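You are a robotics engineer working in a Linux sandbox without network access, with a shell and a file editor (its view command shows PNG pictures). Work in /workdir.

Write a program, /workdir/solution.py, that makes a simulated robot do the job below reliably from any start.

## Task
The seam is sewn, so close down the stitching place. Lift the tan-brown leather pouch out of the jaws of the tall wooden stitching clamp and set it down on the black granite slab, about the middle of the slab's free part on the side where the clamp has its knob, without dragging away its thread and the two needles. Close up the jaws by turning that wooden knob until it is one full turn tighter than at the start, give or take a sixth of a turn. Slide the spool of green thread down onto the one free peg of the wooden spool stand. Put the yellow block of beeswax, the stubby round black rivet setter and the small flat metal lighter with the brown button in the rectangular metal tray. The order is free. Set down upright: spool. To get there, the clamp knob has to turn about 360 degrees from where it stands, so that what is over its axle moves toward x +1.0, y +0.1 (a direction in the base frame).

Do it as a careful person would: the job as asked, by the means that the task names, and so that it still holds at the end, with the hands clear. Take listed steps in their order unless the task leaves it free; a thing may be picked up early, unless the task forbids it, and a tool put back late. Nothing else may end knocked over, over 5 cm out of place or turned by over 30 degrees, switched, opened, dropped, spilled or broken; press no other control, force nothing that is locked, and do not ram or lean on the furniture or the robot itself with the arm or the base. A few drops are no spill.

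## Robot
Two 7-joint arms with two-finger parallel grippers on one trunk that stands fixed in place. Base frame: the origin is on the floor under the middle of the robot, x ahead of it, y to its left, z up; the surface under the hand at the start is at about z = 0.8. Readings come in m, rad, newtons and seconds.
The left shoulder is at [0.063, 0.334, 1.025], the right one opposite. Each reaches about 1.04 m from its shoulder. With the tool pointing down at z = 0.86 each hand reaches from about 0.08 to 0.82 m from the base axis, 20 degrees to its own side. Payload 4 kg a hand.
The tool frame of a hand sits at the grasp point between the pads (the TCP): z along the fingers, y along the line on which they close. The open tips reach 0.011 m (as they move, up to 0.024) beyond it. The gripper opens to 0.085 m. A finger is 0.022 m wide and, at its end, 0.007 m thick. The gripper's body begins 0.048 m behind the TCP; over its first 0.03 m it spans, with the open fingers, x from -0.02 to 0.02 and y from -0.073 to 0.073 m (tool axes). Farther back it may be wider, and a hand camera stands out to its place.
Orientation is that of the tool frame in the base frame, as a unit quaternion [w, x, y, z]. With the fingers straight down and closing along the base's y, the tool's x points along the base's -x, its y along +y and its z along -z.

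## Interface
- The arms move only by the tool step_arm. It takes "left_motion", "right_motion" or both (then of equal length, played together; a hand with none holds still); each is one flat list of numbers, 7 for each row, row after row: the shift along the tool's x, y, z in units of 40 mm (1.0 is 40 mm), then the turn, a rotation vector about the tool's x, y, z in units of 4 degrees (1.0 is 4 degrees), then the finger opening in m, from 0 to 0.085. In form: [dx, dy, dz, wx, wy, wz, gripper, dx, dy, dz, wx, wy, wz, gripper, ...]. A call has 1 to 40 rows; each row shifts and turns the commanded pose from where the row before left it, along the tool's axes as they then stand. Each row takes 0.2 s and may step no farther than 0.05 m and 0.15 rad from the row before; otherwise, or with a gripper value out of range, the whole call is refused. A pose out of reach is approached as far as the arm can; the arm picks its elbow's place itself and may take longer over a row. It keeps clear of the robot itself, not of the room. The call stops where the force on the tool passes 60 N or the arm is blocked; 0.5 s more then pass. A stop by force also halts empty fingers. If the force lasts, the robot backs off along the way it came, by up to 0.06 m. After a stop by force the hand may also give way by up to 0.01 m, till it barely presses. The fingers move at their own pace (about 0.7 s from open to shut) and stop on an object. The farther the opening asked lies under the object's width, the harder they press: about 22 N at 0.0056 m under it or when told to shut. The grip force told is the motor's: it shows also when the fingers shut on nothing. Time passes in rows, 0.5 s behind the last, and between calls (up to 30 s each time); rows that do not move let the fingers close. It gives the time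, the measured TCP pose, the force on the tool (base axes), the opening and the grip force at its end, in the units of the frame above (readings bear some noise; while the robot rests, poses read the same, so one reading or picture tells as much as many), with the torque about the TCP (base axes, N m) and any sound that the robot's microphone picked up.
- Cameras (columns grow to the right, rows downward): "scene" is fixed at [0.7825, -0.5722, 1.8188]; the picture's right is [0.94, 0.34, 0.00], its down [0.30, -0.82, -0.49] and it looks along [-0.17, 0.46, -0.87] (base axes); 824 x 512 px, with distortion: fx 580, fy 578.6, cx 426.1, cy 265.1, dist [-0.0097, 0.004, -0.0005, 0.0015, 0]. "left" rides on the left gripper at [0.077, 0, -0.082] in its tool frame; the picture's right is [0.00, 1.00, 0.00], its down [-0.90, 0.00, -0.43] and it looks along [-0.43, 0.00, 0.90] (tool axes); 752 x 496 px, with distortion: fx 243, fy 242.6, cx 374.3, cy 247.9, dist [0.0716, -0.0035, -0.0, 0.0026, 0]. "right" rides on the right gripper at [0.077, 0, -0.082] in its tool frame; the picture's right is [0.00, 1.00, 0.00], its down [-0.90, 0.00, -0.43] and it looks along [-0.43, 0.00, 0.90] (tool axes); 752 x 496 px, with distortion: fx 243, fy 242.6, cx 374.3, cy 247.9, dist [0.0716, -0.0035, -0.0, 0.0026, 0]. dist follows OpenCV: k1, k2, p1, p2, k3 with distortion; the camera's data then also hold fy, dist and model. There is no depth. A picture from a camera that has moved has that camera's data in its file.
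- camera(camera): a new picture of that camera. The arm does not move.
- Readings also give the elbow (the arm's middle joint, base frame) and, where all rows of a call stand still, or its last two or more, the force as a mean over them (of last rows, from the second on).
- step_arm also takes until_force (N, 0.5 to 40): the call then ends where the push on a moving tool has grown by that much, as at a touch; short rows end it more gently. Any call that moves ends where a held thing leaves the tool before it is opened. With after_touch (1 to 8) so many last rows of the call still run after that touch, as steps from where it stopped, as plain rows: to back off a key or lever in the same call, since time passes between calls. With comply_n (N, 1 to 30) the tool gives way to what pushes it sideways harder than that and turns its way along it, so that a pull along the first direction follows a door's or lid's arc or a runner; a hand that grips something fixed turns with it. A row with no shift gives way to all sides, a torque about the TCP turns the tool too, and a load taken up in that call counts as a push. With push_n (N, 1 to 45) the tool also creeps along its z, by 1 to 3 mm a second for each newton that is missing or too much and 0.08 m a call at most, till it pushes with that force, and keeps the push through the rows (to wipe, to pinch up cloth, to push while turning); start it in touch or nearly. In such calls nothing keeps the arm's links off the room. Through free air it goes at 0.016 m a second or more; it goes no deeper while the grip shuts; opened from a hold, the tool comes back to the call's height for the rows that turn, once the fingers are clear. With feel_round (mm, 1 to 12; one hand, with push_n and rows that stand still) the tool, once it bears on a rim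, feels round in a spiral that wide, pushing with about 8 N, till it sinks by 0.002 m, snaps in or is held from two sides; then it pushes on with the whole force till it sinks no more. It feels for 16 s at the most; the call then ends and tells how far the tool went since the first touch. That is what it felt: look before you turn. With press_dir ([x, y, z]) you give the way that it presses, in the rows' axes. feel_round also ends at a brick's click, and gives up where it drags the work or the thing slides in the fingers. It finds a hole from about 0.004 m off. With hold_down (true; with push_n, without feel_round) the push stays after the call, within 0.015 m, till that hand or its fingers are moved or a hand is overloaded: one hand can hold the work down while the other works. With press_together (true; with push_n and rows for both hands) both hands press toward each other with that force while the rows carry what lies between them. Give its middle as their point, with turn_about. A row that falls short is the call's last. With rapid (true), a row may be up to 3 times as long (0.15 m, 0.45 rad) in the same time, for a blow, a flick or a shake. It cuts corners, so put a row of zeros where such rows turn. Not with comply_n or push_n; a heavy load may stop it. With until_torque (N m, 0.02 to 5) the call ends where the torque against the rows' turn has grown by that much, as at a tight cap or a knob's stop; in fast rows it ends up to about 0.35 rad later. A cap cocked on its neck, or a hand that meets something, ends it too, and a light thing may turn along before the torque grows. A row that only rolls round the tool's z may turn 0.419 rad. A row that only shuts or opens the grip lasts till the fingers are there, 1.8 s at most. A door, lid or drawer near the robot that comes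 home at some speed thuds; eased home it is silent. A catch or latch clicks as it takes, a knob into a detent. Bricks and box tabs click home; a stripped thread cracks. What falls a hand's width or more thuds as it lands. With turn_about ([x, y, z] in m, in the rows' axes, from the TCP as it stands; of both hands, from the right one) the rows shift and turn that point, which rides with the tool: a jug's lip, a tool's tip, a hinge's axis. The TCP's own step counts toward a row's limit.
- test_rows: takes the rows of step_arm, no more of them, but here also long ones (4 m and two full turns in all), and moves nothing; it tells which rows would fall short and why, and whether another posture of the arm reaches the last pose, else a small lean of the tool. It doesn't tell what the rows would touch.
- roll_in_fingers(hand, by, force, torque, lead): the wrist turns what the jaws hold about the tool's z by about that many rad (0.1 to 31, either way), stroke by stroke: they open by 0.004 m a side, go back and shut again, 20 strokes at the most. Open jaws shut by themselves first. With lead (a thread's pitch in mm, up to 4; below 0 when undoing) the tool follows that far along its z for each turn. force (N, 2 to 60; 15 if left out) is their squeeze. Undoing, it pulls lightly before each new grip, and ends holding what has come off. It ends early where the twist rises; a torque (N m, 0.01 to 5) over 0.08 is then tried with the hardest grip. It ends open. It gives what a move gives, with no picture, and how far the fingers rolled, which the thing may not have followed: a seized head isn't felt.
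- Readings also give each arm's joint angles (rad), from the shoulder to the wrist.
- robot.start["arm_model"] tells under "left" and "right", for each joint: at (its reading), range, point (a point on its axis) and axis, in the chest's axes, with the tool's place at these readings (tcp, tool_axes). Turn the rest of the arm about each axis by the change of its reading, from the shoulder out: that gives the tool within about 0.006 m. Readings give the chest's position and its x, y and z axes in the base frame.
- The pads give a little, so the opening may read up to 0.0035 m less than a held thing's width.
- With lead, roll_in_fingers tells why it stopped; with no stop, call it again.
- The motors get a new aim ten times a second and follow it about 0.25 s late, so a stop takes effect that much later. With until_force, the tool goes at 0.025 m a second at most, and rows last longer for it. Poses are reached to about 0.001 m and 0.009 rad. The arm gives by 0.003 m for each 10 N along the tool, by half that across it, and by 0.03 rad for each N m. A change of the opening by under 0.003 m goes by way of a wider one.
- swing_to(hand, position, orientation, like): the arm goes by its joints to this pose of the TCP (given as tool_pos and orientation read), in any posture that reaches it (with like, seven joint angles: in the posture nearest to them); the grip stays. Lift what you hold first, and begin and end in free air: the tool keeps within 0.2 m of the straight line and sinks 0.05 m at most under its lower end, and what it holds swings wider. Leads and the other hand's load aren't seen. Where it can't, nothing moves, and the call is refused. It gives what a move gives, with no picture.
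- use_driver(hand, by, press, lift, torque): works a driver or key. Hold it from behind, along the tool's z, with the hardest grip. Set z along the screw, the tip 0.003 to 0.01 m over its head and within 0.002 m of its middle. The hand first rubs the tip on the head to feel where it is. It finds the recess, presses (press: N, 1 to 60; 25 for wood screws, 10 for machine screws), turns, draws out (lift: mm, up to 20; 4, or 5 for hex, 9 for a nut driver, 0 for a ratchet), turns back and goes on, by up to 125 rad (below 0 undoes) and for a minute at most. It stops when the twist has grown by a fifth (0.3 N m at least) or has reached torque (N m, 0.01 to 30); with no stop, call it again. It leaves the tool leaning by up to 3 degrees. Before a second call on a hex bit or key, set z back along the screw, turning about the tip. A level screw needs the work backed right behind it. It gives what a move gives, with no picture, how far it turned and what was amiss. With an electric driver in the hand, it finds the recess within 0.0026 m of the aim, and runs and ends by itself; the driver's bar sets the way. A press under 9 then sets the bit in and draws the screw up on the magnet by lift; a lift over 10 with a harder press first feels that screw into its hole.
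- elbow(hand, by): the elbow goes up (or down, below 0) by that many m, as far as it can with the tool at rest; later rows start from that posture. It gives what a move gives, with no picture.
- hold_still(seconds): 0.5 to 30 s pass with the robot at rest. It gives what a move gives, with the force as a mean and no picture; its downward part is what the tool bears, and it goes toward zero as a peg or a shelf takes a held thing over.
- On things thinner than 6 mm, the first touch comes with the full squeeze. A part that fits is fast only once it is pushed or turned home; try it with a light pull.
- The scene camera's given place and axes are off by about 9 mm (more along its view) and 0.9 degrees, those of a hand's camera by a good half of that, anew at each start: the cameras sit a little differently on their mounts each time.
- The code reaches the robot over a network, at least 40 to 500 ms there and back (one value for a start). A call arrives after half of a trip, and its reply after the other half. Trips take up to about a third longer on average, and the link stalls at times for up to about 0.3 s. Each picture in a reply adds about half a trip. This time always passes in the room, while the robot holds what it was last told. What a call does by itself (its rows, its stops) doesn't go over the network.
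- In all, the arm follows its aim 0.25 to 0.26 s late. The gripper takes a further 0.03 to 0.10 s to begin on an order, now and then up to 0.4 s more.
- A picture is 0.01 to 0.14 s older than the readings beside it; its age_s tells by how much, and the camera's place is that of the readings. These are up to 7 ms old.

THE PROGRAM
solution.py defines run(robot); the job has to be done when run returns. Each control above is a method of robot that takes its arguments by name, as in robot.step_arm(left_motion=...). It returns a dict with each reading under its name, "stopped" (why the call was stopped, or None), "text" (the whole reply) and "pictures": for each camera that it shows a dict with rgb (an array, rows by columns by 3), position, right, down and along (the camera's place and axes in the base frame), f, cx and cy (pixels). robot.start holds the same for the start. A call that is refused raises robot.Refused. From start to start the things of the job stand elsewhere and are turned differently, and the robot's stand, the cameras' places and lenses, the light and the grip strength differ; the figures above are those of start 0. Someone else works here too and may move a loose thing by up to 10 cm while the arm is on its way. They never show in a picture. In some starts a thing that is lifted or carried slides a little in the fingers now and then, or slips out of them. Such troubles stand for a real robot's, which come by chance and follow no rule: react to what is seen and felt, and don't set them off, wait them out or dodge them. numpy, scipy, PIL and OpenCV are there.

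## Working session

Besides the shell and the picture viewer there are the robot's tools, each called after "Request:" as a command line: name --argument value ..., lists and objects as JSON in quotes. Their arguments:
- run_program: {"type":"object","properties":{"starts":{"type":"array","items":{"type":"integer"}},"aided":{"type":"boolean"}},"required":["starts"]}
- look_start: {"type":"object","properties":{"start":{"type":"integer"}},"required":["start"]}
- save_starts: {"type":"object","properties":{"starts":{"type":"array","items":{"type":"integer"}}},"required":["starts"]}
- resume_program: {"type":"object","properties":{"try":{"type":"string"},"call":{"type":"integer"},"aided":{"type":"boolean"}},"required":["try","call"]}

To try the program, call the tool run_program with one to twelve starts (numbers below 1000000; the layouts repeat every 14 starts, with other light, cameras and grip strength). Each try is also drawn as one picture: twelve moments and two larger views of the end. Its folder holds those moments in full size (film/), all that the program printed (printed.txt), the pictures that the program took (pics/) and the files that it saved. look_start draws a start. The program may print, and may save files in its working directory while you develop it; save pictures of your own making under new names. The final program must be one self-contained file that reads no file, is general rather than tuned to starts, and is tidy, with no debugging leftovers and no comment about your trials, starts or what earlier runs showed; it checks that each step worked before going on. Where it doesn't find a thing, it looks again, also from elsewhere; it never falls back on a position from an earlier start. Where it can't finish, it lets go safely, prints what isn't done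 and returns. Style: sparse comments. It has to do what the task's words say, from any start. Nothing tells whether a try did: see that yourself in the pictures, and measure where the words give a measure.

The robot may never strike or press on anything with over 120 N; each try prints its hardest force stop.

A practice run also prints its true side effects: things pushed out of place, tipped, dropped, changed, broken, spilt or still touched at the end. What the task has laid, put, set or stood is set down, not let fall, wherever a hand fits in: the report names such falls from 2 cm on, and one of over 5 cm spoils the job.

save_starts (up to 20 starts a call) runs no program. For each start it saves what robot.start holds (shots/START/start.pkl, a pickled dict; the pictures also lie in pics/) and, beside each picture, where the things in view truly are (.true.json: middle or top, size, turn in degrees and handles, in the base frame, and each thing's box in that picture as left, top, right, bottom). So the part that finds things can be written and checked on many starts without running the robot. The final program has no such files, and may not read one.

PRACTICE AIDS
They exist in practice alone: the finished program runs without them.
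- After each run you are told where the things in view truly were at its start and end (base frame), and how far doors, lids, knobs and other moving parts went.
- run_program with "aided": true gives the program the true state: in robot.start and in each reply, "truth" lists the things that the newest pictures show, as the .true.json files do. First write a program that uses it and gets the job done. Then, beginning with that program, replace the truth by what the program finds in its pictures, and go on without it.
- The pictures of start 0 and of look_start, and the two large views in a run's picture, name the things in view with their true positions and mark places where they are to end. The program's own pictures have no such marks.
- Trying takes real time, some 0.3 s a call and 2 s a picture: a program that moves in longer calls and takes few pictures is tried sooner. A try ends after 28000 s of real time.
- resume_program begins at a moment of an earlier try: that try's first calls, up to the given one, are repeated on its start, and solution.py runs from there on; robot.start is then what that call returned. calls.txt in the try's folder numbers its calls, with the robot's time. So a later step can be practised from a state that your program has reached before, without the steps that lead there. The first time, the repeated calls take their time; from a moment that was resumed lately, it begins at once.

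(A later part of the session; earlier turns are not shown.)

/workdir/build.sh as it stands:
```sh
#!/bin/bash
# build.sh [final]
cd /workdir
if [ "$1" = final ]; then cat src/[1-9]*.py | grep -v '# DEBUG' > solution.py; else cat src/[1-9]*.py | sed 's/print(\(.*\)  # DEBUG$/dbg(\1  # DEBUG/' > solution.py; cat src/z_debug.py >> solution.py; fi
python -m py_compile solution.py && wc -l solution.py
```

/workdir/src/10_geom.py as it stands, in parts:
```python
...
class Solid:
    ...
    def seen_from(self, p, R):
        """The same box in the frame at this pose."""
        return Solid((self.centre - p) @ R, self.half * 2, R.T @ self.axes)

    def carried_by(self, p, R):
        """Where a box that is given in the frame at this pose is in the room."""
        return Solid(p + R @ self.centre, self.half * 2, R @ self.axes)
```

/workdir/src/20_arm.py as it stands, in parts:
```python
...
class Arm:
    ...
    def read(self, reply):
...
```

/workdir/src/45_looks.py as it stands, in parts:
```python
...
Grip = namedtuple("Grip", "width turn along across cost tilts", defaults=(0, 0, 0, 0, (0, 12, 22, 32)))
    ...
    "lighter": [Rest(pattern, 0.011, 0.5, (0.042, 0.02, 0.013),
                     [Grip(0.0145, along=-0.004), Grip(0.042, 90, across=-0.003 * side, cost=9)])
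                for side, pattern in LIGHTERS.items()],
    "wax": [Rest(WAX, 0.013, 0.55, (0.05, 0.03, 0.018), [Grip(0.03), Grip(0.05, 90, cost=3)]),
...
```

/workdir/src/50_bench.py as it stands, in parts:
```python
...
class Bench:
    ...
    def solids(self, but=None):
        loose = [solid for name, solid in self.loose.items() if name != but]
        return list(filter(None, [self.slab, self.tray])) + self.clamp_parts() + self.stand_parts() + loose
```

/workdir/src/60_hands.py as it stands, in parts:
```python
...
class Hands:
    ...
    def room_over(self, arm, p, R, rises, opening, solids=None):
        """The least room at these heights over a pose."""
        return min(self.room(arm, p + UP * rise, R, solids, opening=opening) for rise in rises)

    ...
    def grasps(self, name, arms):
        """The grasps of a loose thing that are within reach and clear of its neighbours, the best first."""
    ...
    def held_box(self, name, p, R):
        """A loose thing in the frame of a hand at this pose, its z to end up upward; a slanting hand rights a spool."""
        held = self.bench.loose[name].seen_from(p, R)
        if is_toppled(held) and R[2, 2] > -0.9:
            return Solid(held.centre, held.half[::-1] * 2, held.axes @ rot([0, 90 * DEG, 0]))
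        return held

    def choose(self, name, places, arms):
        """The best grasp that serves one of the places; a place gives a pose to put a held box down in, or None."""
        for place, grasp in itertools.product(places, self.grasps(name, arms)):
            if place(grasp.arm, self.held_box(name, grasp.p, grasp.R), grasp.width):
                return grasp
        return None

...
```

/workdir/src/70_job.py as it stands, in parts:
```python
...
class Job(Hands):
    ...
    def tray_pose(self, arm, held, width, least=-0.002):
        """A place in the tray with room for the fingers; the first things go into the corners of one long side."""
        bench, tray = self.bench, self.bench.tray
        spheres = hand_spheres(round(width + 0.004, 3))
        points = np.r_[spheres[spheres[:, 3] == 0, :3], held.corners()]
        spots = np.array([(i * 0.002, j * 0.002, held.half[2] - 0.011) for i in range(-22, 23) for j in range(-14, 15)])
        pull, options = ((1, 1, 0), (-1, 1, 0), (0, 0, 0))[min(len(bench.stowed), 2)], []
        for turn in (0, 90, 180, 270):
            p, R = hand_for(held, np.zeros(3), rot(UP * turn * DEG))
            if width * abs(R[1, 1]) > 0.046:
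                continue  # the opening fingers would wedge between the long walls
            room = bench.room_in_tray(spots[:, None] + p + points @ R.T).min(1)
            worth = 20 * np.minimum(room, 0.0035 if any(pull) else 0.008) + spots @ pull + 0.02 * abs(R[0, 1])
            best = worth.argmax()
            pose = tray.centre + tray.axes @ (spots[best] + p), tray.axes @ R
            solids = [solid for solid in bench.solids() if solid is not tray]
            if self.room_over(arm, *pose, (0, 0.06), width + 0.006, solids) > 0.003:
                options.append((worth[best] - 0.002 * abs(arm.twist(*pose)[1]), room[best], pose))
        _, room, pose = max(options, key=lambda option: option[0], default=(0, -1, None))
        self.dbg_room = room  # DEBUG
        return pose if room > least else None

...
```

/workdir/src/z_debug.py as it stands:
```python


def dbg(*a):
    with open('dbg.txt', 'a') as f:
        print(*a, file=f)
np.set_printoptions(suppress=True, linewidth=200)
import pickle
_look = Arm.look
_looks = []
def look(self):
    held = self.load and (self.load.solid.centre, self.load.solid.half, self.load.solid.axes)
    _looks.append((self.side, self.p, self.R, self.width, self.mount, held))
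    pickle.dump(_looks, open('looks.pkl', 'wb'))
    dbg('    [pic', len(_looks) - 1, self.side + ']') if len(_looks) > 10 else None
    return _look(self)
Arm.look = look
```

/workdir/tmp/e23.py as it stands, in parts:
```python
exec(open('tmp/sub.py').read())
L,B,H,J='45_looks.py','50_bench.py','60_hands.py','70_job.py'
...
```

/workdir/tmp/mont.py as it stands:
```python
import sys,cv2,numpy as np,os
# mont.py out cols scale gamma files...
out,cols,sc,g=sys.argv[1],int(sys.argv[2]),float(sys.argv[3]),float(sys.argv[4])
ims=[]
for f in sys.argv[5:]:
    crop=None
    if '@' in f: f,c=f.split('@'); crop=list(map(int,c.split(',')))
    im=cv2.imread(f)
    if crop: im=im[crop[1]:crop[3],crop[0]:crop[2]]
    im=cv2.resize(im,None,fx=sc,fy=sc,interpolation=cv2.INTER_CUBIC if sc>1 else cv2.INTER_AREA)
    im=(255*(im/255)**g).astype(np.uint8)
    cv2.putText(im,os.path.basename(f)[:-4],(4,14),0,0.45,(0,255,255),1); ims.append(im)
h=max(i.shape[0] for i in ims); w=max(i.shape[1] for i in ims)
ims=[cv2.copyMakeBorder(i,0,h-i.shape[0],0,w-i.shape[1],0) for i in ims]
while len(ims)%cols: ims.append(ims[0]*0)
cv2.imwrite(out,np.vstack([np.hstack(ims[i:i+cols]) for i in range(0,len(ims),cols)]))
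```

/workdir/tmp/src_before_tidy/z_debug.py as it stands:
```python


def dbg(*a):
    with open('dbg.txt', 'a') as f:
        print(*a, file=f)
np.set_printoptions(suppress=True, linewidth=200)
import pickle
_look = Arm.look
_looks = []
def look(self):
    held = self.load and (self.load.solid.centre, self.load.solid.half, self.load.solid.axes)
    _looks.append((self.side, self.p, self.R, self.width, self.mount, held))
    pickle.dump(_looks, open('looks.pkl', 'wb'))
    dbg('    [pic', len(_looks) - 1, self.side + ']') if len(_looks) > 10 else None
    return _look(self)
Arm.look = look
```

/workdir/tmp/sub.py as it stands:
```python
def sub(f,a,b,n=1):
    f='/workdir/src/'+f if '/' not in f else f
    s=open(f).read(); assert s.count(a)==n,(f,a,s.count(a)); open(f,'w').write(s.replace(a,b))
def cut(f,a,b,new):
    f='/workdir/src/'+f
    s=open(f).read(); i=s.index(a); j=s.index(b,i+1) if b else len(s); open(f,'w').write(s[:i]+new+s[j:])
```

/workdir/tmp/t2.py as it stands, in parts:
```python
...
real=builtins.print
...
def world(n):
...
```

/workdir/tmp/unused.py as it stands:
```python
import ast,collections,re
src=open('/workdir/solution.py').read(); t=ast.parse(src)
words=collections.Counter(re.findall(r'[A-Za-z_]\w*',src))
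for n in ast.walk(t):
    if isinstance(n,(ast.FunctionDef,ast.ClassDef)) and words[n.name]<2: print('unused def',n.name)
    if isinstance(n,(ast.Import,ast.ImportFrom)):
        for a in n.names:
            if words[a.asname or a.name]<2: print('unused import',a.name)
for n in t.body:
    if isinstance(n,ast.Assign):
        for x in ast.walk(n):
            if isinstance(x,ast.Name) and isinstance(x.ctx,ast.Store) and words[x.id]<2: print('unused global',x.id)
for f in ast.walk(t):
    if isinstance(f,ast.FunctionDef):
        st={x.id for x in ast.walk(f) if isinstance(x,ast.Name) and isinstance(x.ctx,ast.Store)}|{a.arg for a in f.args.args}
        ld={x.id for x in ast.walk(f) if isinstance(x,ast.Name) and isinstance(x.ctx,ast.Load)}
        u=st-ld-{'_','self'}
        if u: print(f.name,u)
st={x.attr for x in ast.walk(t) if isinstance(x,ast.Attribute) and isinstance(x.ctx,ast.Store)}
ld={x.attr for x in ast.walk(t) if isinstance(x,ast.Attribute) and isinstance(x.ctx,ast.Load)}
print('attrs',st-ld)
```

View /workdir/tmp/a.png

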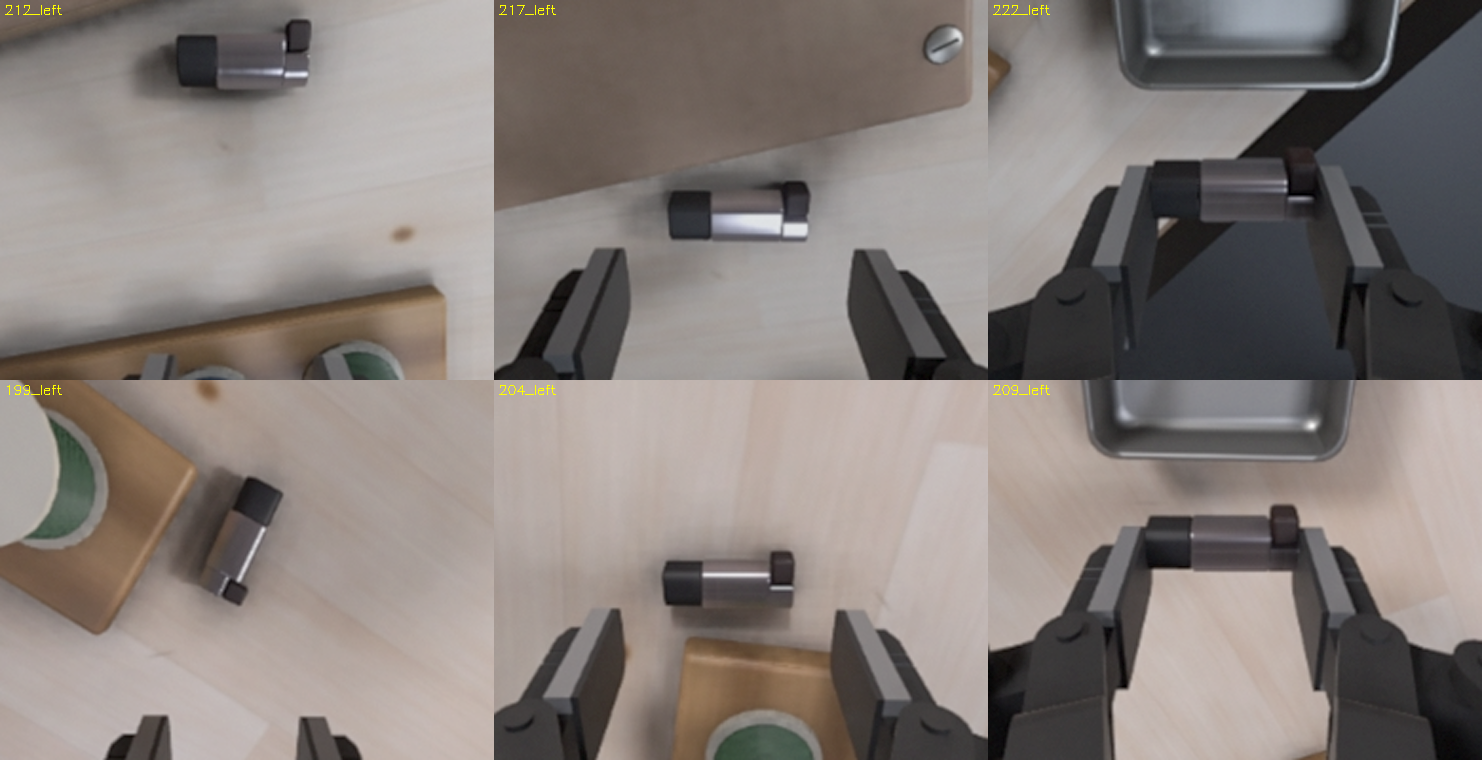

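```bash
cd /workdir; python - <<'EOF'
exec(open('tmp/sub.py').read())
sub('src/45_looks.py','''                     [Grip(0.0145, along=-0.004), Grip(0.042, 90, across=-0.003 * side, cost=9)])
''','''                     [Grip(0.0145, along=-0.004), Grip(0.042, 90, across=-0.0095 * side, cost=9),
                      Grip(0.042, 90, across=-0.003 * side, cost=14)])
''')
EOF
cat tmp/t12.py; time python tmp/t12.py 2>&1 | tail -70 | cut -c1-160
```

```text
# kinematic dry run of the routes for every layout
__name__='x'
exec(open('tmp/t2.py').read())
import sys
for n in range(14):
    job=world(n); b=job.bench; b.fallen=set(); out=[]; t0=time.time(); hi=[]
    for a in job.arms:
        a.aim=a.home; a.p,a.R=a.home
        def path(poses,a=a,**k):
            a.aim=poses[-1]; a.p,a.R=a.aim
            if a.load: hi.append(round(max(p[2] for p,R in poses)-0.8,3))
        a.path=path; a.look=lambda:None; a.unwind=lambda:None
    s=b.loose['setter']
    if not job.grasps('setter',job.arms): s.centre-=s.axes[:,1]*0.018*np.sign(s.axes[1,1])
    try:
        pouch=b.clamp.part((0.1473, 0.0345, 0.18), POUCH)
        arm,p,R,down=job.pouch_plan(pouch,job.nearest(b.clamp.centre-EY*0.1)); arm.width=0.04
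        job.travel(arm,p - R[:, 2] * 0.07 - EY * 0.06, rot(UP * 28 * DEG) @ R); arm.path([(down[0]+UP*0.08-EY*0.05,down[1])]); arm.width=0.085
        job.look_at(job.pouch_goal(),0.3)
        arm=next(a for a in job.arms if all(a.posture(*job.knob_pose(-5*DEG, back)) for back in (0, 0.08)))
        job.travel(arm,*job.knob_pose(-5*DEG,0.075)); arm.path([job.knob_pose(-5*DEG,0.09)]); job.travel(arm,*arm.home)
        for name in ('spool','wax','lighter','setter'):
            place=job.peg_pose if name=='spool' else job.tray_pose
            g=job.choose(name,[place] if name=='spool' else [functools.partial(place,least=0.002),place],job.arms)
            if g is None: out.append(name+' relay'); continue
            arm=g.arm; job.look_at(b.loose[name].centre,0.17,arm,g.R); arm.width=g.opening
            job.travel(arm,g.p+UP*(min(b.rests[name].size[2],0.034)+0.012),g.R)
            held=job.held_box(name,g.p,g.R); del b.loose[name]; arm.load=Load(name,held,g.width,None); arm.width=g.width; arm.path([(g.p+UP*0.04,g.R)]); hi.clear()
            p,R=place(arm,held,g.width)
            if name!='spool': job.look_at(b.tray.centre,0.16,arm,R)
            job.travel(arm,p+UP*(0.068 if name=='spool' else 0.045),R); arm.load=None; arm.path([(p+UP*0.06,R)]); out.append(f'{name} {hi}')
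            if name!='spool': b.stowed[name]=held.carried_by(p,R).seen_from(b.tray.centre,b.tray.axes); job.look_at(b.tray.centre,0.16,arm,R)
            else: b.free_peg=None
    except Trouble as e: out.append(repr(e))
    real(n,*out,round(time.time()-t0),flush=True)
0 spool [np.float64(0.117)] wax [np.float64(0.085), np.float64(0.08)] lighter [np.float64(0.093), np.float64(0.09)] setter [np.float64(0.085), np.float64(0.08)]
1 spool [np.float64(0.119)] wax [np.float64(0.086), np.float64(0.079)] lighter [np.float64(0.094), np.float64(0.088)] setter [np.float64(0.086), np.float64(0.08
2 spool [np.float64(0.118)] wax [np.float64(0.093), np.float64(0.087)] lighter [np.float64(0.085), np.float64(0.081)] setter relay 18
3 spool [np.float64(0.117)] wax [np.float64(0.093), np.float64(0.087)] lighter [np.float64(0.093), np.float64(0.074)] setter [np.float64(0.085), np.float64(0.07
4 spool [np.float64(0.118)] wax [np.float64(0.093), np.float64(0.087)] lighter [np.float64(0.093), np.float64(0.087)] setter [np.float64(0.093), np.float64(0.08
5 spool [np.float64(0.117)] wax [np.float64(0.093), np.float64(0.087)] lighter [np.float64(0.093), np.float64(0.087)] setter [np.float64(0.085), np.float64(0.07
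6 spool [np.float64(0.117)] wax [np.float64(0.093), np.float64(0.087)] lighter [np.float64(0.093), np.float64(0.087)] setter [np.float64(0.085), np.float64(0.07
7 spool [np.float64(0.118)] wax [np.float64(0.093), np.float64(0.087)] lighter [np.float64(0.093), np.float64(0.087)] setter [np.float64(0.085), np.float64(0.07
8 spool [np.float64(0.12)] wax [np.float64(0.094), np.float64(0.088)] lighter [np.float64(0.094), np.float64(0.088)] setter [np.float64(0.086), np.float64(0.077
9 spool [np.float64(0.118)] wax [np.float64(0.094), np.float64(0.088)] lighter [np.float64(0.094), np.float64(0.088)] setter [np.float64(0.086), np.float64(0.07
10 spool [np.float64(0.117)] wax [np.float64(0.093), np.float64(0.087)] lighter [np.float64(0.093), np.float64(0.087)] setter [np.float64(0.085), np.float64(0.0
11 spool [np.float64(0.117)] wax [np.float64(0.115), np.float64(0.078)] lighter [np.float64(0.085), np.float64(0.08)] setter [np.float64(0.085), np.float64(0.08
12 spool [np.float64(0.118)] wax [np.float64(0.085), np.float64(0.081)] lighter [np.float64(0.093), np.float64(0.087)] setter [np.float64(0.093), np.float64(0.0
13 spool [np.float64(0.117)] wax [np.float64(0.093), np.float64(0.087)] lighter [np.float64(0.093), np.float64(0.09)] setter [np.float64(0.085), np.float64(0.07
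real	1m35.564s
user	1m30.833s
sys	0m4.741s
```

```bash
cd /workdir; cat > tmp/t25.py <<'EOF'
__name__='x'
exec(open('tmp/t2.py').read())
for n in range(14):
    job=world(n); b=job.bench; b.fallen=set(); b.free_peg=None; del b.loose['spool']
    g=job.choose('wax',[job.tray_pose],job.arms); held=job.held_box('wax',g.p,g.R); del b.loose['wax']
    p,R=job.tray_pose(g.arm,held,g.width); b.stowed['wax']=held.carried_by(p,R).seen_from(b.tray.centre,b.tray.axes)
    s=b.loose['lighter']
    gs=job.grasps('lighter',job.arms)
    g=job.choose('lighter',[functools.partial(job.tray_pose,least=0.002),job.tray_pose],job.arms)
    held=job.held_box('lighter',g.p,g.R); p,R=job.tray_pose(g.arm,held,g.width)
    real(n,g.arm.side,g.width,round(g.opening,4),((g.p-s.centre)@s.axes).round(4),round(job.room_over(g.arm,g.p,g.R,(0,0.02,0.065),g.opening,b.solids(but='lighter')),4),'tray room',round(job.dbg_room,4),((p+R@held.centre-b.tray.centre)@b.tray.axes).round(3),sum(x.width<0.02 for x in gs),len(gs))
EOF
python tmp/t25.py
```

```text
0 right 0.0145 0.0305 [-0.004   0.      0.0199] 0.039 tray room 0.0035 [-0.036  0.016 -0.004] 12 66
1 left 0.0145 0.0305 [-0.004  -0.      0.0199] 0.039 tray room 0.0035 [-0.036  0.016 -0.004] 36 102
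2 left 0.042 0.058 [-0.     -0.0095  0.0183] 0.0074 tray room 0.004 [-0.044  0.002 -0.004] 0 48
3 left 0.042 0.058 [-0.     -0.0095  0.0183] 0.0114 tray room 0.0035 [-0.038  0.002 -0.005] 0 54
4 left 0.0145 0.0305 [-0.004  -0.      0.0199] 0.0338 tray room 0.0035 [-0.036  0.016 -0.005] 12 62
5 right 0.0145 0.0305 [-0.004   0.      0.0199] 0.0155 tray room 0.0035 [-0.036  0.016 -0.004] 30 99
6 right 0.0145 0.0305 [-0.004  -0.      0.0199] 0.039 tray room 0.0035 [-0.036  0.016 -0.004] 33 105
7 right 0.0145 0.0305 [-0.004   0.      0.0199] 0.039 tray room 0.0035 [-0.036  0.016 -0.004] 36 108
8 left 0.0145 0.0305 [-0.004   0.      0.0199] 0.039 tray room 0.0035 [-0.036  0.016 -0.004] 36 96
9 left 0.0145 0.0305 [-0.004  -0.      0.0199] 0.039 tray room 0.0035 [-0.036  0.016 -0.004] 21 93
10 left 0.0145 0.0305 [-0.004  -0.      0.0199] 0.039 tray room 0.0035 [-0.036  0.016 -0.004] 36 108
11 left 0.0145 0.0305 [-0.004  -0.      0.0199] 0.039 tray room 0.0035 [-0.036  0.016 -0.004] 30 102
12 left 0.0145 0.0305 [-0.004   0.      0.0199] 0.039 tray room 0.0035 [-0.036  0.016 -0.004] 33 99
13 left 0.0145 0.0305 [-0.004  -0.      0.0199] 0.039 tray room 0.0035 [-0.036  0.016 -0.004] 36 96
```

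```bash
cd /workdir; ./build.sh; python -c "import solution" && echo ok
```

```text
1536 solution.py
ok
```

Request:
run_program --starts '[560002,560003,700002,700003]'

```text
start 560002: the program ran to its end; ended at 532 s after 223 calls; force stops 0; side effects: none; picture: runs/028_start560002/film.png
truly, at the start (base frame, m): unstitched key pouch middle [0.755, 0.047, 1.06], turned -87.0 degrees; granite slab east end top [0.81, -0.075, 0.83], turned -90.0 degrees; clamp knob middle [0.61, 0.003, 0.88], turned to 0.0 degrees (shut -660.0, open 1800.0); thread spool middle [0.384, 0.11, 0.823], turned -72.0 degrees; sixth spool peg top [0.3, 0.0, 0.814], turned -90.0 degrees; beeswax block middle [0.445, 0.229, 0.809], turned 173.0 degrees; scrap tray top [0.249, -0.294, 0.804], turned 63.0 degrees; rivet setter middle [0.705, -0.163, 0.81], turned -85.0 degrees; scrap tray middle [0.249, -0.294, 0.815], turned 63.0 degrees; mini lighter middle [0.323, -0.064, 0.806], turned 97.0 degrees; thread spool middle [0.3, 0.12, 0.837], turned -30.0 degrees; thread spool middle [0.3, 0.06, 0.837], turned -10.0 degrees; thread spool middle [0.3, 0.18, 0.837], turned -50.0 degrees; thread spool middle [0.3, 0.24, 0.837], turned -70.0 degrees; spool stand middle [0.3, 0.15, 0.831], turned -90.0 degrees; moving jaw middle [0.659, 0.023, 0.935], slid to 0.0 (shut -0.006, open 0.015)
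truly, at the end (base frame, m): unstitched key pouch middle [0.809, -0.081, 0.837], turned -20.0 degrees; granite slab east end top [0.81, -0.075, 0.83], turned -90.0 degrees; clamp knob middle [0.61, 0.006, 0.88], turned to -360.4 degrees (shut -660.0, open 1800.0); thread spool middle [0.301, 0.0, 0.837], turned -2.0 degrees; sixth spool peg top [0.3, 0.0, 0.814], turned -90.0 degrees; beeswax block middle [0.244, -0.324, 0.813], turned 153.0 degrees; scrap tray top [0.249, -0.294, 0.804], turned 63.0 degrees; rivet setter middle [0.247, -0.274, 0.814], turned -117.0 degrees; scrap tray middle [0.249, -0.294, 0.815], turned 63.0 degrees; mini lighter middle [0.285, -0.285, 0.81], turned 154.0 degrees; sanding block middle [0.505, -0.47, 0.815], turned -85.0 degrees; thread spool middle [0.3, 0.3, 0.837], turned -90.0 degrees; glue brush middle [0.48, 0.45, 0.805], turned -86.0 degrees; wool dauber middle [0.537, -0.343, 0.807], turned 112.0 degrees; lighter button middle [0.284, -0.303, 0.81], slid to -0.0 (shut 0.0, open 0.003); edge slicker middle [0.538, -0.62, 0.812], turned -8.0 degrees
truly, parts that move: clamp knob turns from -660 (shut) to 1800 (open) degrees: 0 at the start, -360.4 to 0 on the way, -360.4 at the end; moving jaw slides from -6 (shut) to 15 (open) mm: 0 at the start, -3 to 0 on the way, -3 at the end; lighter button slides from 0 (shut) to 3 (open) mm: -0 at the start, -0 to -0 on the way, -0 at the end

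start 560003: the program ran to its end; ended at 499 s after 221 calls; force stops 0; side effects: none; picture: runs/028_start560003/film.png
truly, at the start (base frame, m): unstitched key pouch middle [0.805, -0.003, 1.06], turned -87.0 degrees; granite slab east end top [0.86, -0.125, 0.83], turned -90.0 degrees; clamp knob middle [0.66, -0.047, 0.88], turned to 0.0 degrees (shut -660.0, open 1800.0); thread spool middle [0.437, 0.114, 0.823], turned -169.0 degrees; sixth spool peg top [0.35, -0.05, 0.814], turned -90.0 degrees; beeswax block middle [0.419, 0.22, 0.809], turned -94.0 degrees; scrap tray top [0.291, -0.201, 0.804], turned -48.0 degrees; rivet setter middle [0.755, -0.213, 0.81], turned -85.0 degrees; scrap tray middle [0.291, -0.201, 0.815], turned -48.0 degrees; mini lighter middle [0.478, -0.027, 0.806], turned 169.0 degrees; thread spool middle [0.35, 0.13, 0.837], turned -50.0 degrees; thread spool middle [0.35, 0.19, 0.837], turned -70.0 degrees; thread spool middle [0.35, 0.07, 0.837], turned -30.0 degrees; thread spool middle [0.35, 0.25, 0.837], turned -90.0 degrees; thread spool middle [0.35, 0.01, 0.837], turned -10.0 degrees; spool stand middle [0.35, 0.1, 0.831], turned -90.0 degrees
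truly, at the end (base frame, m): unstitched key pouch middle [0.855, -0.124, 0.837], turned 8.0 degrees; granite slab east end top [0.86, -0.125, 0.83], turned -90.0 degrees; clamp knob middle [0.66, -0.044, 0.88], turned to -360.7 degrees (shut -660.0, open 1800.0); thread spool middle [0.352, -0.05, 0.837], turned -100.0 degrees; sixth spool peg top [0.35, -0.05, 0.814], turned -90.0 degrees; beeswax block middle [0.321, -0.215, 0.813], turned -138.0 degrees; scrap tray top [0.292, -0.202, 0.804], turned -48.0 degrees; rivet setter middle [0.291, -0.2, 0.814], turned 131.0 degrees; scrap tray middle [0.292, -0.202, 0.815], turned -48.0 degrees; mini lighter middle [0.271, -0.173, 0.81], turned 131.0 degrees; thread spool middle [0.35, 0.25, 0.837], turned -90.0 degrees; sanding block middle [0.555, -0.52, 0.815], turned -85.0 degrees; glue brush middle [0.53, 0.4, 0.805], turned -86.0 degrees; wool dauber middle [0.587, -0.393, 0.807], turned 112.0 degrees; bone folder middle [0.56, 0.56, 0.803], turned -82.0 degrees; wool dauber middle [0.602, -0.344, 0.807], turned 120.0 degrees
truly, parts that move: clamp knob turns from -660 (shut) to 1800 (open) degrees: 0 at the start, -360.9 to 0.2 on the way, -360.7 at the end; moving jaw slides from -6 (shut) to 15 (open) mm: 0 at the start, -3 to 0 on the way, -3 at the end; lighter button slides from 0 (shut) to 3 (open) mm: -0 at the start, -0 to -0 on the way, -0 at the end

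start 700002: the program ran to its end; ended at 633 s after 235 calls; force stops 0; side effects: none; picture: runs/028_start700002/film.png
truly, at the start (base frame, m): unstitched key pouch middle [0.755, 0.047, 1.06], turned -87.0 degrees; granite slab east end top [0.81, -0.075, 0.83], turned -90.0 degrees; clamp knob middle [0.61, 0.003, 0.88], turned to 0.0 degrees (shut -660.0, open 1800.0); thread spool middle [0.384, 0.11, 0.823], turned -72.0 degrees; sixth spool peg top [0.3, 0.0, 0.814], turned -90.0 degrees; beeswax block middle [0.445, 0.229, 0.809], turned 173.0 degrees; scrap tray top [0.249, -0.294, 0.804], turned 63.0 degrees; rivet setter middle [0.705, -0.163, 0.81], turned -85.0 degrees; scrap tray middle [0.249, -0.294, 0.815], turned 63.0 degrees; mini lighter middle [0.323, -0.064, 0.806], turned 97.0 degrees; thread spool middle [0.3, 0.12, 0.837], turned -30.0 degrees; thread spool middle [0.3, 0.18, 0.837], turned -50.0 degrees; thread spool middle [0.3, 0.06, 0.837], turned -10.0 degrees; thread spool middle [0.3, 0.24, 0.837], turned -70.0 degrees; spool stand middle [0.3, 0.15, 0.831], turned -90.0 degrees; lighter button middle [0.307, -0.073, 0.806], slid to -0.0 (shut 0.0, open 0.003)
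truly, at the end (base frame, m): unstitched key pouch middle [0.807, -0.076, 0.837], turned -11.0 degrees; clamp knob middle [0.61, 0.006, 0.88], turned to -358.5 degrees (shut -660.0, open 1800.0); thread spool middle [0.301, -0.001, 0.837], turned -2.0 degrees; sixth spool peg top [0.3, 0.0, 0.814], turned -90.0 degrees; beeswax block middle [0.246, -0.326, 0.813], turned 155.0 degrees; scrap tray top [0.249, -0.294, 0.804], turned 63.0 degrees; rivet setter middle [0.236, -0.283, 0.814], turned -117.0 degrees; scrap tray middle [0.249, -0.294, 0.815], turned 63.0 degrees; mini lighter middle [0.271, -0.256, 0.81], turned -117.0 degrees; sanding block middle [0.505, -0.47, 0.815], turned -85.0 degrees; thread spool middle [0.3, 0.3, 0.837], turned -90.0 degrees; glue brush middle [0.48, 0.45, 0.805], turned -86.0 degrees; wool dauber middle [0.537, -0.343, 0.807], turned 112.0 degrees; edge slicker middle [0.538, -0.62, 0.812], turned -8.0 degrees; thread spool middle [0.3, 0.24, 0.837], turned -70.0 degrees; bone folder middle [0.51, 0.61, 0.803], turned -82.0 degrees
truly, parts that move: clamp knob turns from -660 (shut) to 1800 (open) degrees: 0 at the start, -358.5 to 0.1 on the way, -358.5 at the end; lighter button slides from 0 (shut) to 3 (open) mm: -0 at the start, -0 to -0 on the way, -0 at the end; moving jaw slides from -6 (shut) to 15 (open) mm: 0 at the start, -3 to 0 on the way, -3 at the end

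start 700003: the program ran to its end; ended at 476 s after 218 calls; force stops 0; side effects: none; picture: runs/028_start700003/film.png
truly, at the start (base frame, m): unstitched key pouch middle [0.805, -0.003, 1.06], turned -87.0 degrees; granite slab east end top [0.86, -0.125, 0.83], turned -90.0 degrees; clamp knob middle [0.66, -0.047, 0.88], turned to 0.0 degrees (shut -660.0, open 1800.0); thread spool middle [0.437, 0.114, 0.823], turned -169.0 degrees; sixth spool peg top [0.35, -0.05, 0.814], turned -90.0 degrees; beeswax block middle [0.419, 0.22, 0.809], turned -94.0 degrees; scrap tray top [0.291, -0.201, 0.804], turned -48.0 degrees; rivet setter middle [0.755, -0.213, 0.81], turned -85.0 degrees; scrap tray middle [0.291, -0.201, 0.815], turned -48.0 degrees; mini lighter middle [0.478, -0.027, 0.806], turned 169.0 degrees; thread spool middle [0.35, 0.13, 0.837], turned -50.0 degrees; thread spool middle [0.35, 0.07, 0.837], turned -30.0 degrees; thread spool middle [0.35, 0.19, 0.837], turned -70.0 degrees; thread spool middle [0.35, 0.01, 0.837], turned -10.0 degrees; thread spool middle [0.35, 0.25, 0.837], turned -90.0 degrees; spool stand middle [0.35, 0.1, 0.831], turned -90.0 degrees
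truly, at the end (base frame, m): unstitched key pouch middle [0.852, -0.127, 0.837], turned -13.0 degrees; granite slab east end top [0.86, -0.125, 0.83], turned -90.0 degrees; clamp knob middle [0.66, -0.044, 0.88], turned to -360.5 degrees (shut -660.0, open 1800.0); thread spool middle [0.351, -0.05, 0.837], turned -103.0 degrees; sixth spool peg top [0.35, -0.05, 0.814], turned -90.0 degrees; beeswax block middle [0.32, -0.217, 0.813], turned -140.0 degrees; scrap tray top [0.29, -0.203, 0.804], turned -49.0 degrees; rivet setter middle [0.285, -0.2, 0.814], turned -48.0 degrees; scrap tray middle [0.29, -0.203, 0.815], turned -49.0 degrees; mini lighter middle [0.296, -0.166, 0.81], turned -139.0 degrees; sanding block middle [0.555, -0.52, 0.815], turned -85.0 degrees; thread spool middle [0.35, 0.25, 0.837], turned -90.0 degrees; wool dauber middle [0.587, -0.393, 0.807], turned 112.0 degrees; glue brush middle [0.53, 0.4, 0.805], turned -86.0 degrees; bone folder middle [0.56, 0.56, 0.803], turned -82.0 degrees; wool dauber middle [0.602, -0.344, 0.807], turned 120.0 degrees
truly, parts that move: clamp knob turns from -660 (shut) to 1800 (open) degrees: 0 at the start, -360.8 to 0 on the way, -360.5 at the end; moving jaw slides from -6 (shut) to 15 (open) mm: 0 at the start, -3 to 0 on the way, -3 at the end; lighter button slides from 0 (shut) to 3 (open) mm: -0 at the start, -0 to -0 on the way, -0 at the end
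```

```bash
cd /workdir; for r in runs/028*; do echo $r; sed -n '/## put the lighter/,/## draw/p' $r/dbg.txt | grep "take\|grip\|spot\|down\|in tray\|relay\|!!" | cut -c1-120; done; a=(); for r in runs/028*; do fs=($(ls $r/pics/*.png | grep -v -e /000_ -e scene)); a+=("${fs[-1]}@220,40,530,330"); done; python tmp/mont.py tmp/a.png 4 1.15 0.8 "${a[@]}"
```

```text
runs/028_start560002
  take lighter left [ 0.3218 -0.0554  0.8251] [ 0. -0.  0.] -26 0.058
  grip False [ 0.0012 -0.0002 -0.0002] 0.0413 [-0.3  0.   0.7]
  spot [-0.024  0.028 -0.005] 0.0025 90 tray [ 0.2486 -0.2943  0.8154] -116.8
  down True [ 0.0011  0.0001 -0.0001] 0.0413 [-0.5 -0.3  0.1]
  in tray lighter 0.74 [-0.024  0.027]
  take setter right [ 0.7063 -0.1664  0.8249] [ 0.  0. -0.] 80 0.05499999999999999
  grip False [-0.0012  0.      0.0001] 0.0442 [-0.2 -1.1  0.2]
  relay setter
  take setter left [ 0.4127 -0.0824  0.8267] [ 0. -0.  0.] -11 0.035500000000000004
  grip False [ 0.0012  0.0006 -0.0004] 0.0193 [ 0.3 -0.3  0.4]
  spot [-0.018 -0.012 -0.001] 0.0072 90 tray [ 0.249  -0.2944  0.8154] -117.0
  down True [ 0.0001 -0.0008  0.    ] 0.0193 [ 0.2 -0.4  1.1]
  in tray setter 0.73 [-0.017 -0.012]
runs/028_start560003
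  take lighter left [ 0.4684 -0.0246  0.8253] [ 0. -0.  0.] 31 0.058
  grip False [-0.0013 -0.0007 -0.0003] 0.0414 [-0.3 -0.4  0.1]
  spot [-0.036  0.002 -0.004] 0.0043 0 tray [ 0.2927 -0.2014  0.8155] -48.7
  down True [ 0.0007  0.0001 -0.    ] 0.0414 [0.  1.3 0.1]
  in tray lighter 0.87 [-0.034  0.004]
  take setter right [ 0.7572 -0.2204  0.8269] [12.  1. -0.] 91 0.06
  grip False [ 0.0002 -0.0015  0.0001] 0.0441 [ 0.6  0.5 -0.5]
  spot [-0.002  0.    -0.001] 0.0045 0 tray [ 0.2922 -0.2025  0.8155] -48.9
  down True [0.     0.0007 0.0003] 0.0441 [-0.8  0.4 -0.1]
  in tray setter 0.78 [-0.003 -0.   ]
runs/028_start700002
  take lighter left [ 0.3222 -0.0541  0.8244] [ 0. -0.  0.] -27 0.058
  grip False [ 0.001  -0.0001  0.0002] 0.0411 [0.2 0.1 0.3]
  spot [-0.044  0.002 -0.004] 0.0045 -180 tray [ 0.2494 -0.2945  0.8147] -117.4
  down True [ 0.     -0.0006  0.0009] 0.0411 [ 0.3 -0.1  0.9]
  in tray lighter 0.73 [-0.043  0.003]
  take setter right [ 0.7064 -0.1668  0.8242] [ 0.  0. -0.] 80 0.05499999999999999
  grip False [-0.0014  0.0001  0.0005] 0.0441 [-0.6 -0.1 -0.7]
  relay setter
  take setter left [ 0.4149 -0.0792  0.826 ] [ 0. -0.  0.] -11 0.035500000000000004
  grip False [ 0.0004  0.     -0.0006] 0.019 [-0.2  0.4  0.9]
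  spot [ 0.    -0.016 -0.001] 0.0031 90 tray [ 0.2489 -0.294   0.8147] -117.0
  down True [0.001  0.0001 0.0166] 0.019 [-0.5  0.3  1.3]
  down True [ 0.003  -0.0011  0.0166] 0.019 [0.2 0.9 0.9]
  down True [-0.0017 -0.0027  0.0165] 0.019 [0.2 0.8 0.3]
  down True [0.002  0.0038 0.    ] 0.019 [0.  0.2 0.7]
  in tray setter 0.68 [-0.004 -0.013]
runs/028_start700003
  take lighter left [ 0.4689 -0.0246  0.8247] [ 0. -0.  0.] 31 0.058
  grip False [-0.0017  0.0003 -0.0009] 0.0414 [ 0.   0.7 -0.4]
  spot [-0.024  0.028 -0.004] 0.0025 90 tray [ 0.2904 -0.2007  0.8149] -48.3
  down True [ 0.0013  0.0001 -0.0002] 0.0414 [0.1 0.4 0.5]
  in tray lighter 0.66 [-0.023  0.028]
  take setter right [ 0.7577 -0.2272  0.827 ] [32.  3. -0.] 99 0.06
  grip False [ 0.0007 -0.0006  0.0015] 0.0442 [0.6 0.3 2.8]
  spot [-0.006 -0.004 -0.001] 0.0002 -180 tray [ 0.2915 -0.1998  0.8149] -48.2
  down True [ 0.0013 -0.0008  0.0013] 0.0442 [ 1.  -0.2  1.5]
  in tray setter 0.81 [-0.005 -0.003]
```

View /workdir/tmp/a.png

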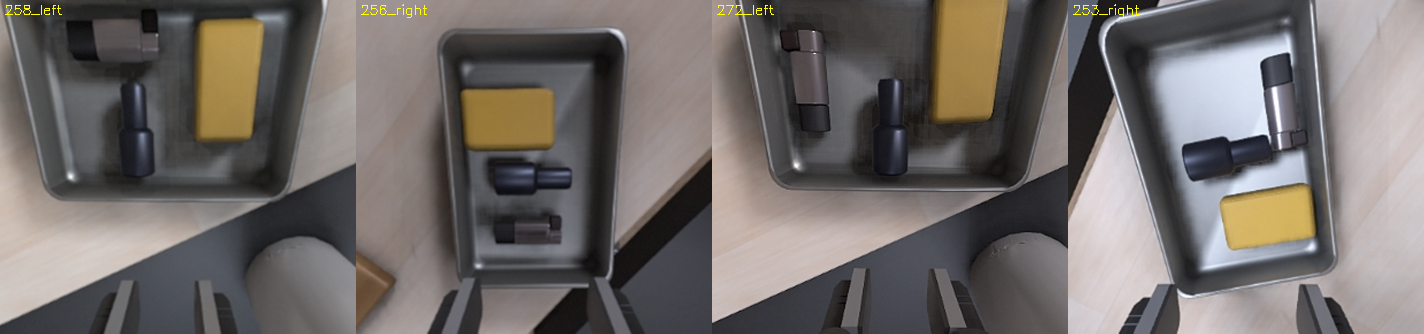

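```bash
cd /workdir; python - <<'EOF'
exec(open('tmp/sub.py').read())
sub('src/70_job.py','''spots @ pull + 0.02 * abs(R[0, 1])''','''spots @ pull + 0.02 * (turn % 180 > 0)''')
sub('src/70_job.py','''"""A place in the tray with room for the fingers; the first things go into the corners of one long side."""''','''"""A place in the tray with room for the fingers; things lie crosswise, the first two toward its ends."""''')
EOF
awk 'length>120 && !/DEBUG/' src/70_job.py; cat >> tmp/t25.py <<'EOF'
    b.stowed['lighter']=held.carried_by(p,R).seen_from(b.tray.centre,b.tray.axes); del b.loose['lighter']
    s=b.loose['setter']
    if not job.grasps('setter',job.arms): s.centre-=s.axes[:,1]*0.018*np.sign(s.axes[1,1])
    g=job.choose('setter',[functools.partial(job.tray_pose,least=0.002),job.tray_pose],job.arms)
    if g is None: real('   relay'); continue
    held=job.held_box('setter',g.p,g.R); p,R=job.tray_pose(g.arm,held,g.width)
    real('   setter',g.width,round(job.dbg_room,4),((p+R@held.centre-b.tray.centre)@b.tray.axes).round(3))
EOF
python tmp/t25.py | paste - - | cut -c1-170
```

```text
0 right 0.0145 0.0305 [-0.004   0.      0.0199] 0.039 tray room 0.0035 [-0.036  0.016 -0.004] 12 66	   setter 0.0195 0.001 [-0.014 -0.016 -0.001]
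1 left 0.0145 0.0305 [-0.004  -0.      0.0199] 0.039 tray room 0.0035 [-0.036  0.016 -0.004] 36 102	   setter 0.0195 0.0023 [-0.014 -0.014 -0.001]
2 left 0.042 0.058 [-0.     -0.0095  0.0183] 0.0074 tray room 0.004 [-0.044  0.002 -0.004] 0 48	   relay
3 left 0.042 0.058 [-0.     -0.0095  0.0183] 0.0114 tray room 0.0035 [-0.038  0.002 -0.005] 0 54	   setter 0.044 0.005 [-0.006  0.    -0.001]
4 left 0.0145 0.0305 [-0.004  -0.      0.0199] 0.0338 tray room 0.0035 [-0.036  0.016 -0.005] 12 62	   setter 0.044 0.005 [-0.01  -0.    -0.001]
5 right 0.0145 0.0305 [-0.004   0.      0.0199] 0.0155 tray room 0.0035 [-0.036  0.016 -0.004] 30 99	   setter 0.044 0.005 [-0.01   0.    -0.001]
6 right 0.0145 0.0305 [-0.004  -0.      0.0199] 0.039 tray room 0.0035 [-0.036  0.016 -0.004] 33 105	   setter 0.0195 0.0027 [-0.012 -0.016 -0.001]
7 right 0.0145 0.0305 [-0.004   0.      0.0199] 0.039 tray room 0.0035 [-0.036  0.016 -0.004] 36 108	   setter 0.0195 0.0027 [-0.012 -0.016 -0.001]
8 left 0.0145 0.0305 [-0.004   0.      0.0199] 0.039 tray room 0.0035 [-0.036  0.016 -0.004] 36 96	   setter 0.044 0.005 [-0.01   0.    -0.001]
9 left 0.0145 0.0305 [-0.004  -0.      0.0199] 0.039 tray room 0.0035 [-0.036  0.016 -0.004] 21 93	   setter 0.0195 0.0027 [-0.012 -0.016 -0.001]
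10 left 0.0145 0.0305 [-0.004  -0.      0.0199] 0.039 tray room 0.0035 [-0.036  0.016 -0.004] 36 108	   setter 0.0195 0.0022 [-0.014 -0.014 -0.001]
11 left 0.0145 0.0305 [-0.004  -0.      0.0199] 0.039 tray room 0.0035 [-0.036  0.016 -0.004] 30 102	   setter 0.044 0.005 [-0.018 -0.022 -0.001]
12 left 0.0145 0.0305 [-0.004   0.      0.0199] 0.039 tray room 0.0035 [-0.036  0.016 -0.004] 33 99	   setter 0.044 0.005 [-0.01   0.    -0.001]
13 left 0.0145 0.0305 [-0.004  -0.      0.0199] 0.039 tray room 0.0035 [-0.036  0.016 -0.004] 36 96	   setter 0.0195 0.0027 [-0.012 -0.016 -0.001]
```

```bash
cd /workdir; sed -n '/## put the spool/,/## put the wax/p' runs/027_start420009/dbg.txt | cut -c1-150; grep -l "left the tool" runs/*/printed.txt | while read f; do echo "$f: $(grep 'left the tool' $f | cut -c1-60 | tr '\n' ';')"; done
```

```text
## put the spool on its peg
    [pic 23 left]
  find spool [(0.8, [0.3819, 0.5835, 0.8471], 0, 0), (0.13, [0.315, 0.5549, 0.8471], 0, 0)]
  take spool left [0.3819 0.5835 0.8355] [ 0. -0.  0.] -7 0.057
    [pic 24 left]
  again 0.83 [-0.0002 -0.0001  0.    ] 0
  grip False [-0.0004  0.0006 -0.0009] 0.0396 [ 0.2 -0.4 -0.7]
!! Trouble('the left arm stopped: stopped in row 13 (left hand): the held thing left the tool; the commanded pose is now the measured one') 
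## put the spool on its peg
    [pic 25 left]
  find spool [(0.75, [0.4644, 0.4485, 0.8471], 0, 0), (0.35, [0.4671, 0.447, 0.8221], 93, 1)]
    [pic 26 left]
  find spool [(0.86, [0.4643, 0.4483, 0.8471], 0, 0), (0.46, [0.3767, 0.4659, 0.8361], 0, 1)]
  take spool left [0.4643 0.4483 0.8355] [ 0. -0.  0.] -1 0.057
    [pic 27 left]
  again 0.12 [-0.015  0.008  0.   ] 0
    [pic 28 left]
  find spool [(0.74, [0.442, 0.4976, 0.8471], 0, 0), (0.48, [0.3765, 0.4658, 0.8361], -1, 1)]
    [pic 29 left]
  find spool [(0.81, [0.4424, 0.4985, 0.8471], 0, 0), (0.49, [0.3724, 0.4723, 0.8361], 0, 1)]
  take spool left [0.4424 0.4985 0.8355] [ 0. -0.  0.] 22 0.057
    [pic 30 left]
  again 0.75 [-0.0003 -0.0003  0.    ] 0
  grip False [-0.0003 -0.0001  0.    ] 0.0405 [ 0.4 -0.7  0.3]
    [pic 31 left]
  stand [-0.0006  0.0008  0.    ] [0.3508 0.15   0.8141] 77
  down True [-0.0017 -0.0004 -0.0002] 0.0405 [-0.6 -0.9  1. ]
    [pic 32 left]
  seated 0.76 [-0.0011 -0.0004  0.    ]
## put the wax in the tray
runs/003_start3/printed.txt: STOP stopped in row 8 (right hand): the held thing left the ;
runs/013_start1/printed.txt: While trying to lay the pouch on the slab: the held thing le;While trying to put the spool on its peg: the held thing lef;While trying to put the wax in the tray: the held thing left;While trying to put the lighter in the tray: the held thing ;While trying to put the setter in the tray: the held thing l;
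runs/013_start12/printed.txt: While trying to lay the pouch on the slab: the held thing le;While trying to lay the pouch on the slab: the right arm sto;While trying to lay the pouch on the slab: the right arm sto;While trying to put the spool on its peg: the held thing lef;While trying to put the wax in the tray: the held thing left;While trying to put the lighter in the tray: the held thing ;While trying to put the setter in the tray: the held thing l;
runs/013_start45/printed.txt: While trying to lay the pouch on the slab: the held thing le;While trying to put the spool on its peg: the held thing lef;While trying to put the wax in the tray: the held thing left;While trying to put the lighter in the tray: the held thing ;While trying to put the setter in the tray: the held thing l;
runs/013_start5/printed.txt: While trying to lay the pouch on the slab: the held thing le;While trying to put the spool on its peg: the held thing lef;While trying to put the wax in the tray: the held thing left;While trying to put the lighter in the tray: the held thing ;While trying to put the setter in the tray: the held thing l;
runs/013_start6/printed.txt: While trying to lay the pouch on the slab: the held thing le;While trying to put the spool on its peg: the left arm stopp;While trying to put the wax in the tray: the held thing left;While trying to put the lighter in the tray: the held thing ;While trying to put the setter in the tray: the held thing l;
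runs/013_start9/printed.txt: While trying to lay the pouch on the slab: the held thing le;While trying to put the spool on its peg: the held thing lef;While trying to put the wax in the tray: the held thing left;While trying to put the lighter in the tray: the held thing ;While trying to put the setter in the tray: the held thing l;
runs/014_start0/printed.txt: While trying to lay the pouch on the slab: the held thing le;While trying to put the spool on its peg: the held thing lef;While trying to put the wax in the tray: the held thing left;While trying to put the lighter in the tray: the held thing ;While trying to put the setter in the tray: the held thing l;
runs/014_start11/printed.txt: While trying to lay the pouch on the slab: the held thing le;While trying to put the spool on its peg: the held thing lef;While trying to put the wax in the tray: the held thing left;While trying to put the lighter in the tray: the held thing ;While trying to put the setter in the tray: the held thing l;
runs/014_start2/printed.txt: While trying to lay the pouch on the slab: the held thing le;While trying to put the spool on its peg: the held thing lef;While trying to put the wax in the tray: the held thing left;While trying to put the setter in the tray: the held thing l;
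runs/014_start6/printed.txt: While trying to lay the pouch on the slab: the held thing le;While trying to put the spool on its peg: the held thing lef;While trying to put the wax in the tray: the held thing left;While trying to put the lighter in the tray: the held thing ;While trying to put the setter in the tray: the held thing l;
runs/014_start9/printed.txt: While trying to lay the pouch on the slab: the held thing le;While trying to put the setter in the tray: the held thing l;
runs/015_start140009/printed.txt: While trying to put the spool on its peg: the left arm stopp;
runs/016_start0/printed.txt: While trying to put the spool on its peg: the held thing lef;While trying to put the spool on its peg: the held thing lef;While trying to put the spool on its peg: the held thing lef;While trying to put the spool on its peg: the left arm stopp;While trying to put the spool on its peg: the left arm stopp;While trying to put the spool on its peg: the right arm stop;While trying to put the spool on its peg: the held thing lef;While trying to put the spool on its peg: the right arm stop;
runs/016_start1/printed.txt: While trying to put the spool on its peg: the held thing lef;
runs/016_start11/printed.txt: While trying to put the spool on its peg: the held thing lef;While trying to put the spool on its peg: the held thing lef;While trying to put the spool on its peg: the held thing lef;
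runs/016_start13/printed.txt: While trying to put the spool on its peg: the held thing lef;While trying to put the spool on its peg: the held thing lef;While trying to put the spool on its peg: the held thing lef;While trying to put the spool on its peg: the held thing lef;
runs/016_start2/printed.txt: While trying to put the spool on its peg: the held thing lef;While trying to put the spool on its peg: the held thing lef;
runs/016_start6/printed.txt: While trying to put the spool on its peg: the held thing lef;While trying to put the spool on its peg: the held thing lef;While trying to put the spool on its peg: the held thing lef;While trying to put the spool on its peg: the held thing lef;
runs/016_start8/printed.txt: While trying to put the spool on its peg: the held thing lef;
runs/016_start9/printed.txt: While trying to put the spool on its peg: the held thing lef;While trying to put the spool on its peg: the held thing lef;While trying to put the spool on its peg: the held thing lef;While trying to put the spool on its peg: the held thing lef;
runs/017_start0/printed.txt: While trying to put the spool on its peg: the held thing lef;While trying to put the spool on its peg: the held thing lef;
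runs/017_start1/printed.txt: While trying to put the spool on its peg: the held thing lef;While trying to put the spool on its peg: the right arm stop;
runs/017_start11/printed.txt: While trying to put the spool on its peg: the held thing lef;While trying to put the spool on its peg: the held thing lef;
runs/017_start13/printed.txt: While trying to put the spool on its peg: the held thing lef;
runs/017_start2/printed.txt: While trying to put the spool on its peg: the held thing lef;
runs/017_start6/printed.txt: While trying to put the spool on its peg: the held thing lef;While trying to put the spool on its peg: the held thing lef;While trying to put the spool on its peg: the held thing lef;While trying to put the spool on its peg: the held thing lef;
runs/019_start280004/printed.txt: While trying to put the spool on its peg: the left arm stopp;
runs/019_start280012/printed.txt: While trying to put the spool on its peg: the left arm stopp;
runs/025_start1037/printed.txt: While trying to put the spool on its peg: the left arm stopp;
runs/027_start420009/printed.txt: While trying to put the spool on its peg: the left arm stopp;
```

```bash
cd /workdir; ./build.sh final; python tmp/unused.py; awk 'length>120' solution.py | wc -l; grep -n "DEBUG\|dbg\|open(\|pickle\|truth" solution.py; grep -n "#" solution.py | cut -c1-150; grep -n "print(" solution.py; python -m pyflakes solution.py 2>&1 | head -3; head -30 solution.py; cp solution.py tmp/final_v2.py
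```

```text
1489 solution.py
unused def run
grey {'light'}
drab {'light'}
waxen {'light'}
white {'yellow'}
green {'yellow'}
tanned {'light'}
attrs set()
0
202:            way += way[-1:] if n else []  # a pause, so that the corner is not cut
280:# Lightness, redness and yellowness, measured against the bench.
604:# One way for a loose thing to lie: its pattern and that pattern's height, the score that counts as found, its size,
605:# its grips and how far above its base the finger tips stay.
611:# The first is the usual way; the others are looked for only after a fall.
820:# Ahead of the shoulder, outward of it, height, yaw outward and tilt.
827:# What a hand holds: its name, its box in the tool frame, its width and a pose in which to put it down safely.
1401:                continue  # the opening fingers would wedge between the long walls
1483:        for _ in range(2):  # a step that fails may work once the other things are out of the way
1471:                print(f"While trying to {label}: {trouble}")
1489:        print(f"Not done: {label}")
python3.13: No module named pyflakes
"""Close down a leather stitching place with a two-armed robot."""
import contextlib
import copy
import functools
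import itertools
from collections import namedtuple

import cv2
import numpy as np
from scipy.optimize import least_squares
from scipy.spatial.transform import Rotation

UP = np.array([0.0, 0.0, 1.0])
DEG = np.pi / 180
OPEN = 0.085
BEND = 10 * DEG
CAMERA = np.array([0.077, 0.0, -0.082])


class Trouble(Exception):
    """A step did not work out; it may be tried again."""


class NoWay(Trouble):
    """No clear route was found."""


def unit(v):
    v = np.asarray(v, float)
    return v / np.linalg.norm(v)
```

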